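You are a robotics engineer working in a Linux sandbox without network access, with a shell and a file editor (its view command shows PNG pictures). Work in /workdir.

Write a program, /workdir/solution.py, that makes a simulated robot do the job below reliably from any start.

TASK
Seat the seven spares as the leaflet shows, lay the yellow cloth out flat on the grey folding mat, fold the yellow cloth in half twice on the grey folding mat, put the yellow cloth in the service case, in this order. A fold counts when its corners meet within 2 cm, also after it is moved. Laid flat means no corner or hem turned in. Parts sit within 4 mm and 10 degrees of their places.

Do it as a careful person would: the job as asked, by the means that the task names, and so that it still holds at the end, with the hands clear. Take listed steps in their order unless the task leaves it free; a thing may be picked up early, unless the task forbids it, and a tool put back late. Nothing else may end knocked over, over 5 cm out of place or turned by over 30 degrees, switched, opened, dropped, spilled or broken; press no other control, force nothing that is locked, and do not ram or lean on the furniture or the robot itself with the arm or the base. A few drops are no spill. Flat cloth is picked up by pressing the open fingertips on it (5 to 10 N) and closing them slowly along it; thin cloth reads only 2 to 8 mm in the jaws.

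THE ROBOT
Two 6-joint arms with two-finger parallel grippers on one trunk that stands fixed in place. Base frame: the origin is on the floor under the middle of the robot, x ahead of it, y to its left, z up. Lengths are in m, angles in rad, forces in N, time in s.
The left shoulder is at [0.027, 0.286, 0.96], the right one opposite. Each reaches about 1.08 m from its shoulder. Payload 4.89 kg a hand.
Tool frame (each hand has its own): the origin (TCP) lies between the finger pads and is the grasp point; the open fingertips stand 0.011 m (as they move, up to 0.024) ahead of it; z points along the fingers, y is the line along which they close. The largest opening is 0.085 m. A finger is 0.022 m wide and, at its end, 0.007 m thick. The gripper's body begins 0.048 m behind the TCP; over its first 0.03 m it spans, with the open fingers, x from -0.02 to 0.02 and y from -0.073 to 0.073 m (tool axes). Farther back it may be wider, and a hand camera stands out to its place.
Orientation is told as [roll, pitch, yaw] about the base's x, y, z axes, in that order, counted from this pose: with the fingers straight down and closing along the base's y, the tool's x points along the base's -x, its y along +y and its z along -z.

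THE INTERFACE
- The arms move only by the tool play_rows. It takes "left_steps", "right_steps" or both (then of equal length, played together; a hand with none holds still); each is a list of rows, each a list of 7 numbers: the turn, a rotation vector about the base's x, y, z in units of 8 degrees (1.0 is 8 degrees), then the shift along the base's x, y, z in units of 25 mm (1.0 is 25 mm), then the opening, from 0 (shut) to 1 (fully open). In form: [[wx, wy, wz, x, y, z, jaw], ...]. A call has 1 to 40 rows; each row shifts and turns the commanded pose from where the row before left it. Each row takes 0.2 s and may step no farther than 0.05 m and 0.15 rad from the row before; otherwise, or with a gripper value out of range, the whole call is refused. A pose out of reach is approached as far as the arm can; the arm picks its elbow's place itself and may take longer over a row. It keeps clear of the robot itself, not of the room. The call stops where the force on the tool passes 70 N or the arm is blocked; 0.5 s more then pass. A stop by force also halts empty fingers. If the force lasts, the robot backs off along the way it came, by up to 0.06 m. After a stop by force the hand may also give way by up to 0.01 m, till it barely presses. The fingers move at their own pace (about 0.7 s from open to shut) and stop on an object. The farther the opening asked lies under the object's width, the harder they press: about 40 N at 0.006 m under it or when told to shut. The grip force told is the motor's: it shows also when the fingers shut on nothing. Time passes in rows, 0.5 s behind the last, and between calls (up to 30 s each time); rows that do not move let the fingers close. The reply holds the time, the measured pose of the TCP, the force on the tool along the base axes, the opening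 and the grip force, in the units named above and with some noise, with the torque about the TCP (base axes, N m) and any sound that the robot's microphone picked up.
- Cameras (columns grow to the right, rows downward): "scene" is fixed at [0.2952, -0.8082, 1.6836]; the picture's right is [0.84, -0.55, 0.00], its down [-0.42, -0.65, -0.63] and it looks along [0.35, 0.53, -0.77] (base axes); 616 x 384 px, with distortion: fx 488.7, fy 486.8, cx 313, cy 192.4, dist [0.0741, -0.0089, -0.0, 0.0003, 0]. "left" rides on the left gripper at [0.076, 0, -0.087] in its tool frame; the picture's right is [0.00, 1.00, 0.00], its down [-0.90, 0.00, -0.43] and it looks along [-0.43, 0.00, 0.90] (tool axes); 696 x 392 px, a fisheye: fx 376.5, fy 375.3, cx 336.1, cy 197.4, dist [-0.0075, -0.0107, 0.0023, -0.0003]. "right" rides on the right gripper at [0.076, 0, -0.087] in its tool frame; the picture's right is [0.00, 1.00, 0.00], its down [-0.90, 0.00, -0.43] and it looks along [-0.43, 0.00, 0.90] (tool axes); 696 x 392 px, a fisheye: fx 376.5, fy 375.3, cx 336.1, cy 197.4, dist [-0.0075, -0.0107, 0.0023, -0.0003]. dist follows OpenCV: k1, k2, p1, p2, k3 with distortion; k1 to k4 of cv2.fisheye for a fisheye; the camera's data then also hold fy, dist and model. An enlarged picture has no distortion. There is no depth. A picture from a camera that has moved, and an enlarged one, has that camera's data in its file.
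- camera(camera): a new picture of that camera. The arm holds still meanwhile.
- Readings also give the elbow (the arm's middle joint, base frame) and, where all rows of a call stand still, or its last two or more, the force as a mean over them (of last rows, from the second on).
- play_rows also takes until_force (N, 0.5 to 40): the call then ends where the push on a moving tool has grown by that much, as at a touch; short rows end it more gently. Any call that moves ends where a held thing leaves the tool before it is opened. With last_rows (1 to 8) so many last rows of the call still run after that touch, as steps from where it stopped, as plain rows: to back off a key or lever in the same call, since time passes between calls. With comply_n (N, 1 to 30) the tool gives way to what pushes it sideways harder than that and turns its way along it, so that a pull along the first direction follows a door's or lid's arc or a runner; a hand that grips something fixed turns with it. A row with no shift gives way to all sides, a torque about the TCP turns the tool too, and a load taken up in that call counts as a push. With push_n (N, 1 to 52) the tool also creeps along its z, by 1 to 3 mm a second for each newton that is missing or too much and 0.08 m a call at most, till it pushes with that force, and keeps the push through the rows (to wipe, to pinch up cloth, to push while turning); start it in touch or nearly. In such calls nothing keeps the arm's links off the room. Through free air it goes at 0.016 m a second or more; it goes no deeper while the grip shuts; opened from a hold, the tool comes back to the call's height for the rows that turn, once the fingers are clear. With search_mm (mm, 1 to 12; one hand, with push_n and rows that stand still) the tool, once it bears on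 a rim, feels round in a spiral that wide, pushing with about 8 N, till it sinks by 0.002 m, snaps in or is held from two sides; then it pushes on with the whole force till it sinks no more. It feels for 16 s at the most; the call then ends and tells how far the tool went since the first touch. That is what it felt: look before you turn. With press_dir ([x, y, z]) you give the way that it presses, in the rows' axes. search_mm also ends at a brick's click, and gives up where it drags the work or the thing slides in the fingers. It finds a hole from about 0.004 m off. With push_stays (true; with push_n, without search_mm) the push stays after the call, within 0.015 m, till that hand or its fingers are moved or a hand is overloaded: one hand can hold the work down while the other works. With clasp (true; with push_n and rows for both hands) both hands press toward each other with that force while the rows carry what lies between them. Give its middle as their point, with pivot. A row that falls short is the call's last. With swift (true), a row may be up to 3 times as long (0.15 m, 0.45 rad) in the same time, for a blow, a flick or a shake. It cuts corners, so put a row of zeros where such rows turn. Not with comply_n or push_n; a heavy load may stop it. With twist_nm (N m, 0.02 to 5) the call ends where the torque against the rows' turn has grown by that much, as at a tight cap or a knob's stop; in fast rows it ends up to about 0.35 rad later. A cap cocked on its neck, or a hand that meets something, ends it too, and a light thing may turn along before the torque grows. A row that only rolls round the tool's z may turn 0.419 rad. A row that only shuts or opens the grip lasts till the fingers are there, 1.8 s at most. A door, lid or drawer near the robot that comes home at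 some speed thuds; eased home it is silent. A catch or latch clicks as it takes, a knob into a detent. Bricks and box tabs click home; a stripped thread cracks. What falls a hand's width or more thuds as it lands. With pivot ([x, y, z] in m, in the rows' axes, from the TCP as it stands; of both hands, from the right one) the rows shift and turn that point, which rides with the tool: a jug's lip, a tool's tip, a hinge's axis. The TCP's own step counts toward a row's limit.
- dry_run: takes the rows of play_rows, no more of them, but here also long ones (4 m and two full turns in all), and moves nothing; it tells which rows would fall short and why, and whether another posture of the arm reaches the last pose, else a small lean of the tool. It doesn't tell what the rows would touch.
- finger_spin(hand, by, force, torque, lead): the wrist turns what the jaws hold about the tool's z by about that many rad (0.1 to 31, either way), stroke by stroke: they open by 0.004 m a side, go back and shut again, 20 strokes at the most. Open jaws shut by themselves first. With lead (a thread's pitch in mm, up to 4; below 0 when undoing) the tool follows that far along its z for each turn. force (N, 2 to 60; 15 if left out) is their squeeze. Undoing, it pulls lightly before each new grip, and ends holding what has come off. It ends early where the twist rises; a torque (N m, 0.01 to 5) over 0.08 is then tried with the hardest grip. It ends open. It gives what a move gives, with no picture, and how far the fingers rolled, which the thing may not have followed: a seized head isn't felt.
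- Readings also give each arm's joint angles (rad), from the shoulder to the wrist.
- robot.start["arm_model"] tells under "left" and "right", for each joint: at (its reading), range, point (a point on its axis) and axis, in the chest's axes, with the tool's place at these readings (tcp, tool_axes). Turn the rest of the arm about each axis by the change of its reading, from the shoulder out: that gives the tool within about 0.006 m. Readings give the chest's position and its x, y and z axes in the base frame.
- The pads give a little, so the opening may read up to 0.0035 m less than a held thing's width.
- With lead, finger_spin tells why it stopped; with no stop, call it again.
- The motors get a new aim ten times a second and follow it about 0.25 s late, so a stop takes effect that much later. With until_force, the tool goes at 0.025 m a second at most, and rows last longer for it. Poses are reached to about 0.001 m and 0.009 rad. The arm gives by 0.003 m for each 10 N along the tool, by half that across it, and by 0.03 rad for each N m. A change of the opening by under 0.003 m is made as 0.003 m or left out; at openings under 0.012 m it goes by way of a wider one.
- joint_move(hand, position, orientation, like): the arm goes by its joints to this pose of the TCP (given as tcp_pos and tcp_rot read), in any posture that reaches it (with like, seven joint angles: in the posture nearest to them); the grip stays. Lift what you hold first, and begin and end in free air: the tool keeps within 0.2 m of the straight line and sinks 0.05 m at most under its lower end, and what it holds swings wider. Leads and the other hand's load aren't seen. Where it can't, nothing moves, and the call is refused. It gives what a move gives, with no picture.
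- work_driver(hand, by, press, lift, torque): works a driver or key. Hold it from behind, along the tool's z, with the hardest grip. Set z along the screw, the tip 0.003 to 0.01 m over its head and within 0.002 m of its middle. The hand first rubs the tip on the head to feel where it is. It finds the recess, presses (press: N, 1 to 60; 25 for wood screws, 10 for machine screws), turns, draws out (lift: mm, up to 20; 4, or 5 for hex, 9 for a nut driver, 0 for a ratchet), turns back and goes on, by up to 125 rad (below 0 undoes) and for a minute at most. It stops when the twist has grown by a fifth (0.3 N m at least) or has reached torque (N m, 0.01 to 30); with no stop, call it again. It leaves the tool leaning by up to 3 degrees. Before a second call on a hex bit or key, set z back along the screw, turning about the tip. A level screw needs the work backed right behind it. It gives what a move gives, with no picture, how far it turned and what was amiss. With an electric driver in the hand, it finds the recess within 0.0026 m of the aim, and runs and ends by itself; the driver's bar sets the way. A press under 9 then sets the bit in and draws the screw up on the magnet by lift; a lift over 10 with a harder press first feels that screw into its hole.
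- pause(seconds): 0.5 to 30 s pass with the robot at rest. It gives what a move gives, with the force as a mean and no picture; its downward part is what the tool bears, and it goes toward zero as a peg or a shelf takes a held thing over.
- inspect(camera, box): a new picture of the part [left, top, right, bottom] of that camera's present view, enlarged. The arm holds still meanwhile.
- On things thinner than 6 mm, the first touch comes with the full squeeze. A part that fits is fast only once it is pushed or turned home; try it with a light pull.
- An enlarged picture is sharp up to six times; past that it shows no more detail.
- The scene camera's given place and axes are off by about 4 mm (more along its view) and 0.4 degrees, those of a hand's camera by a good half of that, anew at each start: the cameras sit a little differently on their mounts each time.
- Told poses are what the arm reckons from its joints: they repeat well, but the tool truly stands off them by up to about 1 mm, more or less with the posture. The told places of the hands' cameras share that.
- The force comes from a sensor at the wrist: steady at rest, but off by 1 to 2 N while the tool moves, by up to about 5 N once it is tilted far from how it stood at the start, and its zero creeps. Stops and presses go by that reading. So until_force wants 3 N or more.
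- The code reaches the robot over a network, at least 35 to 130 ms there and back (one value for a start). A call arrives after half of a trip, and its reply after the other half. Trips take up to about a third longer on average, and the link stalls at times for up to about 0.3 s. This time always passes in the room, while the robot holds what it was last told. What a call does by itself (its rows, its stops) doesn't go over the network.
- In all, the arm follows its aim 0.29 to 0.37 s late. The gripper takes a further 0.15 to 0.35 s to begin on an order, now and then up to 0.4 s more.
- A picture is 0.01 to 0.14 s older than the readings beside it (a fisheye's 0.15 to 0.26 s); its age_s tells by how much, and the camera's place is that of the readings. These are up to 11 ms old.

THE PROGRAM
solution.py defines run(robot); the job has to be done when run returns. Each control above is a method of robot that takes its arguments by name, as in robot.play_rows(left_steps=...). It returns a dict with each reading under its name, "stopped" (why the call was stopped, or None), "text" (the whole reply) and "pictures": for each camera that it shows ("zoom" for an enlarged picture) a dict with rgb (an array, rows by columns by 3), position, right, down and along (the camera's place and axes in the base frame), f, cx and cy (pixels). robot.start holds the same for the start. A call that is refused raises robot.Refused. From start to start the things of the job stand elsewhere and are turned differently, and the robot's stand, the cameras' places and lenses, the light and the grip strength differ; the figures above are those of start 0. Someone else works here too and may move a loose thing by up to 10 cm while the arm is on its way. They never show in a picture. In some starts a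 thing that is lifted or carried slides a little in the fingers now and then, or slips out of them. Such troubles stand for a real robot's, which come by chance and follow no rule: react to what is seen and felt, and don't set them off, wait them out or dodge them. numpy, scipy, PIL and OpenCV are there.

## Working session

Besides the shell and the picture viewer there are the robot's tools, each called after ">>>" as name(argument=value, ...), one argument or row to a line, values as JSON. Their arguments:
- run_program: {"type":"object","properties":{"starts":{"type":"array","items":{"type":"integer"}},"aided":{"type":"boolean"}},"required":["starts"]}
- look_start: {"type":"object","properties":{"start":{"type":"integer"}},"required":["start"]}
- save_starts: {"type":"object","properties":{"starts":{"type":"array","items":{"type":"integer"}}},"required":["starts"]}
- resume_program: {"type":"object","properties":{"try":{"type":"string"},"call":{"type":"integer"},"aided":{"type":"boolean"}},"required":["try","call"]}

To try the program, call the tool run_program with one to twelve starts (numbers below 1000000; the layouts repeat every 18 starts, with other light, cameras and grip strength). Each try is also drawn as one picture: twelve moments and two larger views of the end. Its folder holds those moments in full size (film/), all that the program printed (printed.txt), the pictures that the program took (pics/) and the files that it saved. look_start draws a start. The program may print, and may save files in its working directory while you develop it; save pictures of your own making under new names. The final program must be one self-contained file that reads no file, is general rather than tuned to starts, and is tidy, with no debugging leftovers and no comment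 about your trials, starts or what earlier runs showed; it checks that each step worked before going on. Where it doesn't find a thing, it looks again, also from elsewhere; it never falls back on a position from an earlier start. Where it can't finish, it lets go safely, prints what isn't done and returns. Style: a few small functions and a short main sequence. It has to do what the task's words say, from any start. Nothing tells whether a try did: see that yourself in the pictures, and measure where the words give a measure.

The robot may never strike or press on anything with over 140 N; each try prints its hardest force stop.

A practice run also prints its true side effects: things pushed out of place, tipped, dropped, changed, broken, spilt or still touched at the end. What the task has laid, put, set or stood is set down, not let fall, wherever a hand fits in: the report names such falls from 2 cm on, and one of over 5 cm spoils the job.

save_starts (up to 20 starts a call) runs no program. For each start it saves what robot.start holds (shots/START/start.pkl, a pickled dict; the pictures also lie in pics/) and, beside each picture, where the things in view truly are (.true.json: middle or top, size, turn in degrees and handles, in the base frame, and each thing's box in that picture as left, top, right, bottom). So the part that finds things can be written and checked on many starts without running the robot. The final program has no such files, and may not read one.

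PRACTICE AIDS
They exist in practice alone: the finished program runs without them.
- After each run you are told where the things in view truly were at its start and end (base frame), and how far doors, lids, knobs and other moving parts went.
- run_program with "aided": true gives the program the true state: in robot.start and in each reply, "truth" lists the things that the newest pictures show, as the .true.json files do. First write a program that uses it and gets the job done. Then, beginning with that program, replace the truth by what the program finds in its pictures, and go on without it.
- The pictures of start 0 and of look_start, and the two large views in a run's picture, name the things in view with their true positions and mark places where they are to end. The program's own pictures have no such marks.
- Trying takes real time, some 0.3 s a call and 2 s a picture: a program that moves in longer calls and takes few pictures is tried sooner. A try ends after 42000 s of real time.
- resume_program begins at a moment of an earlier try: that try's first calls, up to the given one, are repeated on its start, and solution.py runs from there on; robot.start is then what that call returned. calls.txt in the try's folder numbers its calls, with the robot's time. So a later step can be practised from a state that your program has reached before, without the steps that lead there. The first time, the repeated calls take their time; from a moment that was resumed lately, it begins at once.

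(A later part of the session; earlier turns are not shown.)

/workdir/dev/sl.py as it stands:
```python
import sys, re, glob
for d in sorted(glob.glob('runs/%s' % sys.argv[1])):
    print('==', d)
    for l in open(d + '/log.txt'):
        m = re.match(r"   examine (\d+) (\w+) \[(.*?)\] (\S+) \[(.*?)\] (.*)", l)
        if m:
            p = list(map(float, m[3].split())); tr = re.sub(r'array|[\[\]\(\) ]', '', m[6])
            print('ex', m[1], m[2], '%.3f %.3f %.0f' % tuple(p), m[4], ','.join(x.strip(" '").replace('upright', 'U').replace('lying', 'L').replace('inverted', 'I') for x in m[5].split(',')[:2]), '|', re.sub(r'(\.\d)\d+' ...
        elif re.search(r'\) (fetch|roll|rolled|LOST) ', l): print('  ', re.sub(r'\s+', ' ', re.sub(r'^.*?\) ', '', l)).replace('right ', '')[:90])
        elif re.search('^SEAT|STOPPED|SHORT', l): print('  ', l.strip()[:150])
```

>>> run_program(
  starts=[1,13,17,25,26],
  aided=true,
)

```text
start 1: the program ran to its end; ended at 904 s after 552 calls; force stops 0; side effects: none; picture: runs/024_start1/film.png
truly, at the start (base frame, m): oil bottle middle [0.94, -0.318, 0.782], turned -106.0 degrees; grease pot middle [0.653, -0.298, 0.762], turned 153.0 degrees; filter cartridge middle [0.619, -0.382, 0.764], turned -80.0 degrees; spare relay middle [0.674, -0.489, 0.762], turned -115.0 degrees; shock absorber middle [0.721, -0.434, 0.77], turned 25.0 degrees; suction cup middle [0.855, -0.425, 0.761], turned -136.0 degrees; suction cup middle [0.769, -0.311, 0.761], turned -42.0 degrees; yellow cloth middle [0.759, 0.424, 0.756], its own corners [[0.757, 0.506, 0.741], [0.727, 0.438, 0.742], [0.779, 0.29, 0.743], [0.815, 0.422, 0.741]], 22% lying open; grey folding mat top [0.788, 0.143, 0.742], turned -90.0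 degrees; case top [0.711, -0.15, 0.744], turned -90.0 degrees; service case middle [0.77, -0.15, 0.752], turned -90.0 degrees
truly, at the end (base frame, m): oil bottle middle [0.891, -0.086, 0.786], turned 18.0 degrees; grease pot middle [0.889, -0.148, 0.766], turned 158.0 degrees; filter cartridge middle [0.892, -0.21, 0.768], turned -74.0 degrees; spare relay middle [0.674, -0.489, 0.762], turned -115.0 degrees; shock absorber middle [0.835, -0.231, 0.769], turned -26.0 degrees; suction cup middle [0.855, -0.425, 0.761], turned -136.0 degrees; suction cup middle [0.769, -0.311, 0.761], turned -42.0 degrees; yellow cloth middle [0.759, 0.424, 0.756], its own corners [[0.757, 0.506, 0.741], [0.727, 0.438, 0.742], [0.779, 0.29, 0.743], [0.815, 0.422, 0.741]], 22% lying open; grey folding mat top [0.788, 0.143, 0.742], turned -90.0 degrees; case top [0.711, -0.15, 0.744], turned -90.0 degrees; service case middle [0.77, -0.15, 0.752], turned -90.0 degrees; leaflet middle [1.126, -0.196, 0.873], turned -101.0 degrees
not done: the shock was not found

start 13: the program ran to its end; ended at 431 s after 288 calls; force stops 0; side effects: none; picture: runs/024_start13/film.png
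truly, at the start (base frame, m): oil bottle middle [0.629, -0.302, 0.782], turned 110.0 degrees; grease pot middle [0.757, -0.445, 0.762], turned -88.0 degrees; filter cartridge middle [0.938, -0.156, 0.764], turned -130.0 degrees; spare relay middle [0.847, -0.306, 0.762], turned -53.0 degrees; shock absorber middle [0.693, -0.402, 0.77], turned -120.0 degrees; suction cup middle [0.921, -0.241, 0.761], turned -131.0 degrees; suction cup middle [0.77, -0.298, 0.761], turned 11.0 degrees; yellow cloth middle [0.667, 0.476, 0.757], its own corners [[0.698, 0.539, 0.741], [0.663, 0.471, 0.741], [0.618, 0.352, 0.748], [0.591, 0.523, 0.741]], 27% lying open; grey folding mat top [0.738, 0.193, 0.742], turned -90.0 degrees; case top [0.661, -0.1, 0.744], turned -90.0 degrees; service case middle [0.72, -0.1, 0.752], turned -90.0 degrees
truly, at the end (base frame, m): oil bottle middle [0.629, -0.302, 0.782], turned 110.0 degrees; grease pot middle [0.757, -0.445, 0.762], turned -88.0 degrees; filter cartridge middle [0.668, 0.14, 0.754], turned -142.0 degrees; spare relay middle [0.847, -0.306, 0.762], turned -53.0 degrees; shock absorber middle [0.693, -0.402, 0.77], turned -120.0 degrees; suction cup middle [0.921, -0.241, 0.761], turned -131.0 degrees; suction cup middle [0.77, -0.298, 0.761], turned 11.0 degrees; yellow cloth middle [0.667, 0.476, 0.757], its own corners [[0.698, 0.539, 0.741], [0.663, 0.471, 0.741], [0.618, 0.352, 0.748], [0.591, 0.523, 0.741]], 27% lying open; grey folding mat top [0.738, 0.193, 0.742], turned -90.0 degrees; case top [0.661, -0.1, 0.744], turned -90.0 degrees
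not done: the filter was not found

start 17: the program ran to its end; ended at 1027 s after 623 calls; force stops 0; side effects: none; picture: runs/024_start17/film.png
truly, at the start (base frame, m): oil bottle middle [0.477, -0.294, 0.782], turned -4.0 degrees; grease pot middle [0.381, -0.353, 0.762], turned -58.0 degrees; filter cartridge middle [0.485, -0.496, 0.764], turned 82.0 degrees; spare relay middle [0.562, -0.474, 0.762], turned 3.0 degrees; shock absorber middle [0.65, -0.379, 0.77], turned -166.0 degrees; suction cup middle [0.568, -0.39, 0.761], turned 111.0 degrees; suction cup middle [0.623, -0.282, 0.761], turned -71.0 degrees; yellow cloth middle [0.442, 0.478, 0.756], its own corners [[0.406, 0.552, 0.741], [0.406, 0.464, 0.743], [0.455, 0.348, 0.741], [0.505, 0.466, 0.747]], 23% lying open; grey folding mat top [0.488, 0.143, 0.742], turned -90.0 degrees; case top [0.411, -0.15, 0.744], turned -90.0 degrees; service case middle [0.47, -0.15, 0.752], turned -90.0 degrees; leaflet middle [0.81, -0.159, 0.873], turned -91.0 degrees
truly, at the end (base frame, m): oil bottle middle [0.593, -0.087, 0.786], turned -86.0 degrees; grease pot middle [0.588, -0.15, 0.766], turned -138.0 degrees; filter cartridge middle [0.592, -0.212, 0.768], turned -14.0 degrees; spare relay middle [0.535, -0.128, 0.766], turned -90.0 degrees; shock absorber middle [0.533, -0.175, 0.774], turned 109.0 degrees; suction cup middle [0.536, -0.082, 0.765], turned 40.0 degrees; suction cup middle [0.537, -0.219, 0.765], turned -162.0 degrees; yellow cloth middle [0.442, 0.478, 0.756], its own corners [[0.406, 0.552, 0.741], [0.406, 0.464, 0.743], [0.455, 0.348, 0.741], [0.505, 0.466, 0.747]], 23% lying open; grey folding mat top [0.488, 0.143, 0.742], turned -90.0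 degrees; case top [0.411, -0.15, 0.744], turned -90.0 degrees; service case middle [0.47, -0.15, 0.752], turned -90.0 degrees; leaflet middle [0.81, -0.159, 0.873], turned -91.0 degrees

start 25: the program ran to its end; ended at 1416 s after 898 calls; force stops 0; side effects: sk cup0 on the floor; picture: runs/024_start25/film.png
truly, at the start (base frame, m): oil bottle middle [0.706, -0.586, 0.782], turned 12.0 degrees; grease pot middle [0.834, -0.428, 0.762], turned 146.0 degrees; filter cartridge middle [0.678, -0.408, 0.764], turned -180.0 degrees; spare relay middle [0.714, -0.457, 0.762], turned 127.0 degrees; shock absorber middle [0.579, -0.393, 0.77], turned -14.0 degrees; suction cup middle [0.63, -0.455, 0.761], turned 70.0 degrees; suction cup middle [0.784, -0.562, 0.761], turned -161.0 degrees; yellow cloth middle [0.682, 0.306, 0.756], its own corners [[0.669, 0.399, 0.741], [0.664, 0.311, 0.741], [0.666, 0.165, 0.743], [0.779, 0.339, 0.741]], 31% lying open; grey folding mat top [0.738, 0.043, 0.742], turned -90.0 degrees; case top [0.661, -0.25, 0.744], turned -90.0 degrees; service case middle [0.72, -0.25, 0.752], turned -90.0 degrees
truly, at the end (base frame, m): oil bottle middle [0.843, -0.186, 0.786], turned -135.0 degrees; grease pot middle [0.84, -0.248, 0.766], turned 6.0 degrees; filter cartridge middle [0.842, -0.312, 0.768], turned 174.0 degrees; spare relay middle [0.784, -0.227, 0.766], turned -90.0 degrees; shock absorber middle [0.783, -0.274, 0.774], turned 86.0 degrees; suction cup middle [0.731, -0.231, 0.014], turned 148.0 degrees; suction cup middle [0.786, -0.318, 0.765], turned 119.0 degrees; yellow cloth middle [0.682, 0.306, 0.756], its own corners [[0.669, 0.399, 0.741], [0.664, 0.311, 0.741], [0.666, 0.165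, 0.743], [0.779, 0.339, 0.741]], 31% lying open; grey folding mat top [0.738, 0.043, 0.742], turned -90.0 degrees; case top [0.661, -0.249, 0.744], turned -90.0 degrees; yellow plug middle [0.712, 0.714, 0.747], turned -90.0 degrees
not done: the cup was not found

start 26: the program ran to its end; ended at 1213 s after 713 calls; force stops 0; side effects: none; picture: runs/024_start26/film.png
truly, at the start (base frame, m): oil bottle middle [0.915, -0.437, 0.782], turned -35.0 degrees; grease pot middle [0.866, -0.615, 0.762], turned 156.0 degrees; filter cartridge middle [0.664, -0.47, 0.764], turned -76.0 degrees; spare relay middle [0.787, -0.508, 0.762], turned 1.0 degrees; shock absorber middle [0.716, -0.5, 0.77], turned 161.0 degrees; suction cup middle [0.672, -0.546, 0.761], turned 86.0 degrees; suction cup middle [0.764, -0.58, 0.761], turned 141.0 degrees; yellow cloth middle [0.816, 0.244, 0.756], its own corners [[0.833, 0.31, 0.741], [0.793, 0.242, 0.742], [0.776, 0.12, 0.749], [0.844, 0.247, 0.774]], 20% lying open; grey folding mat top [0.788, -0.007, 0.742], turned -90.0 degrees; case top [0.711, -0.3, 0.744], turned -90.0 degrees; service case middle [0.77, -0.3, 0.752], turned -90.0 degrees
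truly, at the end (base frame, m): oil bottle middle [0.891, -0.239, 0.786], turned -6.0 degrees; grease pot middle [0.888, -0.3, 0.766], turned 135.0 degrees; filter cartridge middle [0.892, -0.363, 0.769], turned 20.0 degrees; spare relay middle [0.833, -0.278, 0.766], turned 90.0 degrees; shock absorber middle [0.833, -0.325, 0.774], turned -101.0 degrees; suction cup middle [0.835, -0.233, 0.765], turned 26.0 degrees; suction cup middle [0.836, -0.37, 0.765], turned 115.0 degrees; yellow cloth middle [0.816, 0.244, 0.756], its own corners [[0.833, 0.31, 0.741], [0.793, 0.242, 0.742], [0.776, 0.12, 0.749], [0.844, 0.247, 0.774]], 20% lying open; grey folding mat top [0.788, -0.007, 0.742], turned -90.0 degrees; case top [0.711, -0.301, 0.744], turned -90.0 degrees; service case middle [0.77, -0.301, 0.752], turned -90.0 degrees; leaflet middle [1.098, -0.283, 0.873], turned -93.0 degrees
```

```bash
cd /workdir; python3 dev/sl.py '024_start13' | cut -c1-120 | head -24; python3 dev/sl.py '024_start1' | cut -c1-120 | sed -n '/SEAT 2 oil.*True/,$p' | head -24;  python3 dev/sl.py '024_start25' | cut -c1-120 | sed -n '/SEAT 5 cup.*True/,$p' | head -12; for s in 1 17 25 26; do python3 dev/sl.py 024_start$s | awk '/^ex/{split($0,a,"|"); printf "%s ", (a[2] ~ /,/ ? $9 substr($10,1,4) "/" substr(a[2], match(a[2], /[0-9]+$/)) : "-")} /fetch/{printf "F%s ", substr($0, index($0,"w=")+4, 4)} /roll p/{printf "R "} /SEAT/{printf "%s:%s\n", $3, $5} /STOPPED/{printf "<stop> "} /SHORT/{printf "<short> "}' | paste -sd' ' | cut -c1-900; echo; done; grep -h "vote" runs/024_*/log.txt | awk '{printf "%.2f ", $3}'
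```

```text
== runs/024_start13
ex 62 filter 0.937 -0.156 0 0.74 filter U 0.74,relay I 0.39 | 1.1,0.1,0
   LOST p=[ 0.8883 -0.1602 0.8611] a=[0. 0. 0.] w=0.0705 F=[-0.1 0.2 -0.1] g=0 
   SEAT 0 filter 0 False
ex 92 filter 0.860 -0.181 90 0.74 shock L 0.32,relay L 0.31 | 
ex 107 filter 0.937 -0.128 30 0.74 filter L 0.74,relay L 0.48 | 1.,0.5,90
   fetch p=[ 0.9375 -0.1278 0.7676] a=[34. 5. -1.] w=0.0227 F=[0.3 0.2 0.6] g=20 
ex 120 filter 0.667 0.140 310 0.742 filter L 0.75,relay L 0.56 | 1.1,0.3,90
ex 135 filter 0.831 -0.151 0 0.744 relay U 0.37,relay L 0.35 | 
ex 141 filter 0.775 -0.073 0 0.744 relay U 0.47,relay L 0.44 | 
ex 147 filter 0.883 -0.016 180 0.74 relay L 0.26,grease L 0.21 | 
ex 153 filter 0.775 -0.081 90 0.759 relay L 0.44,relay U 0.43 | 
ex 168 filter 0.758 -0.446 0 0.74 grease U 0.56,filter U 0.39 | 
ex 174 filter 0.904 -0.562 0 0.74 filter L 0.36,shock L 0.27 | 
ex 180 filter 1.005 -0.242 270 0.74 grease L 0.52,grease I 0.42 | 
ex 186 filter 0.777 -0.082 90 0.759 relay L 0.45,relay U 0.45 | 
ex 201 filter 0.856 -0.288 220 0.74 cup L 0.30,relay L 0.20 | 
ex 207 filter 0.920 -0.241 0 0.74 cup U 0.59,cup L 0.41 | 
ex 222 filter 1.007 -0.735 0 0.74 grease U 0.29,filter U 0.24 | 
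ex 228 filter 0.757 -0.446 0 0.74 grease U 0.57,filter U 0.38 | 
ex 234 filter 1.026 -0.801 0 0.74 grease U 0.33,relay L 0.27 | 
ex 249 filter 0.835 -0.174 0 0.744 filter U 0.36,relay I 0.35 | 
ex 255 filter 1.279 -0.265 0 0.74 relay L 0.45,shock L 0.40 | 
ex 261 filter 1.267 -0.290 90 0.74 filter L 0.37,relay L 0.36 | 
   SEAT 2 oil 7 True
ex 378 shock 0.722 -0.433 0 0.74 shock U 0.83,shock L 0.36 | -1.1,-1.2,0
   LOST p=[ 0.801 -0.2126 0.869 ] a=[ 0. -0. 0.] w=0.0699 F=[ 0.3 0.1 -0.3] g=0 
   SEAT 3 shock 0 False
ex 408 shock 0.780 -0.211 0 0.744 relay U 0.44,relay L 0.40 | 
ex 423 shock 0.832 -0.226 290 0.759 shock L 0.44,grease U 0.39 | 2.6,-5.,48
ex 429 shock 0.892 -0.212 0 0.744 grease U 0.49,filter U 0.47 | 
ex 444 shock 0.832 -0.227 290 0.759 shock L 0.44,grease U 0.40 | 2.6,-4.4,48
ex 450 shock 0.891 -0.086 0 0.744 oil U 0.73,grease U 0.55 | 
ex 456 shock 0.634 -0.231 0 0.74 relay L 0.44,relay U 0.41 | 
ex 462 shock 0.643 -0.248 180 0.74 relay U 0.31,relay L 0.27 | 
ex 477 shock 0.833 -0.227 290 0.759 shock L 0.43,filter U 0.39 | 2.1,-4.4,48
ex 483 shock 0.891 -0.086 0 0.744 oil U 0.64,grease L 0.43 | 
ex 489 shock 0.891 -0.086 0 0.744 oil U 0.67,oil U 0.42 | 
ex 513 shock 0.894 -0.215 0 0.744 grease U 0.50,grease U 0.47 | 
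ex 519 shock 0.933 -0.616 200 0.74 grease U 0.31,shock L 0.27 | 
ex 534 shock 0.730 0.401 290 0.74 grease L 0.39,shock L 0.37 | 
ex 540 shock 0.718 0.494 40 0.74 relay U 0.49,grease L 0.41 | 
ex 546 shock 0.730 0.400 290 0.74 grease L 0.38,shock L 0.36 | 
ex 552 shock 0.927 -0.008 0 0.742 shock U 0.39,relay I 0.38 | 
   SEAT 5 cup 1 True
ex 730 cup 0.552 -0.423 310 0.74 cup L 0.74,relay L 0.30 | -0.4,-0.1,93
   fetch p=[ 0.5513 -0.4229 0.7661] a=[-47. -0. 0.] w=0.0204 F=[0.8 1.1 0.7] g=22 
   STOPPED 734 stopped in row 12 (right hand): the held thing left the tool; the commanded pose is now the measured one
   SHORT 734 right [  0.6672  -0.0127   0.7878 -61.1476  -0.       0.       0.    ] [ 0.5968 -0.2627  0.8657] [-52.7121 
ex 742 cup 0.579 -0.291 0 0.744 relay U 0.39,relay L 0.31 | 
ex 757 cup 0.582 -0.173 0 0.744 relay L 0.43,relay U 0.42 | 
ex 763 cup 0.785 -0.227 0 0.744 relay U 0.96,relay L 0.58 | 
ex 769 cup 0.785 -0.227 0 0.744 relay U 0.85,relay L 0.63 | 
ex 775 cup 0.785 -0.318 0 0.744 cup U 0.54,relay U 0.47 | 0.5,-0.5,0
ex 790 cup 0.786 -0.318 0 0.744 cup U 0.69,cup L 0.44 | -0.4,-0.1,0
ex 796 cup 0.786 -0.318 0 0.744 cup U 0.70,cup L 0.44 | -0.4,-0.1,0
U0.60/0 filter:False U0.58/0 U0.48/0 filter:True U0.67/0 grease:False U0.66/0 U0.66/0 grease:True U0.67/0 <short> oil:False - L0.57/90 <short> <short> F0000 <short> L0.57/90 <short> F0299 L0.67/90 R U0.74/0 <stop> <short> oil:False U0.40/90 L0.70/90 F0292 L0.71/90 R U0.74/0 oil:True U0.83/0 shock:False - L0.44/48 - L0.44/48 - - - L0.43/48 - - - - - - - - 

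U0.76/0 filter:False U0.66/0 U0.65/0 <stop> <short> filter:False - L0.76/90 F0224 <stop> <short> - L0.71/90 F0491 L0.74/90 R U0.48/0 U0.55/0 filter:True U0.57/0 grease:False U0.54/0 U0.54/0 grease:True U0.68/0 oil:False U0.67/0 oil:True U0.77/0 shock:False - L0.66/85 F0204 L0.77/85 R U0.78/0 U0.80/0 shock:True U0.85/0 relay:False - L0.79/90 F0280 L0.71/90 R U0.89/0 relay:True U0.60/0 cup:False U0.58/0 U0.59/0 cup:True U0.59/0 cup:True

U0.56/0 filter:False - L0.71/90 F0227 L0.83/90 R U0.52/0 U0.57/0 <short> filter:True U0.66/0 <stop> grease:False - L0.81/89 F0395 L0.86/89 R U0.66/0 grease:True U0.68/0 oil:False L0.72/91 L0.68/91 F0288 L0.74/90 R U0.74/0 oil:True U0.76/0 shock:False - L0.69/84 F0157 <stop> <short> - L0.77/85 F0199 L0.79/86 R U0.70/0 U0.82/0 <stop> shock:False U0.78/0 shock:True U0.86/0 relay:False - - relay:False - relay:False - relay:False U0.63/0 relay:True U0.59/0 cup:False - U0.59/0 cup:True L0.74/93 F0204 <stop> <short> - - - - U0.54/0 U0.69/0 U0.70/0 - U0.71/0 U0.63/0 - - - - - - - - 

U0.56/0 filter:False L0.71/90 L0.73/90 F0487 L0.66/90 R U0.41/0 U0.43/0 <short> filter:True U0.62/0 grease:False U0.30/0 U0.62/0 grease:True L0.59/71 F0283 L0.65/90 R U0.68/0 oil:False L0.69/90 L0.66/90 F0000 - L0.72/90 F0297 L0.66/90 R U0.73/0 oil:True U0.81/0 shock:False - L0.69/86 F0199 L0.64/86 R U0.78/0 U0.71/0 shock:True U0.69/0 relay:False - L0.61/90 F0280 L0.62/90 R U0.64/0 relay:True U0.57/0 cup:False L0.65/93 L0.63/93 F0188 L0.77/93 R U0.60/0 cup:True U0.58/0 cup:True

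0.39 -0.17 -0.23 0.23 -0.36 -0.28 -0.04 -0.22 
```

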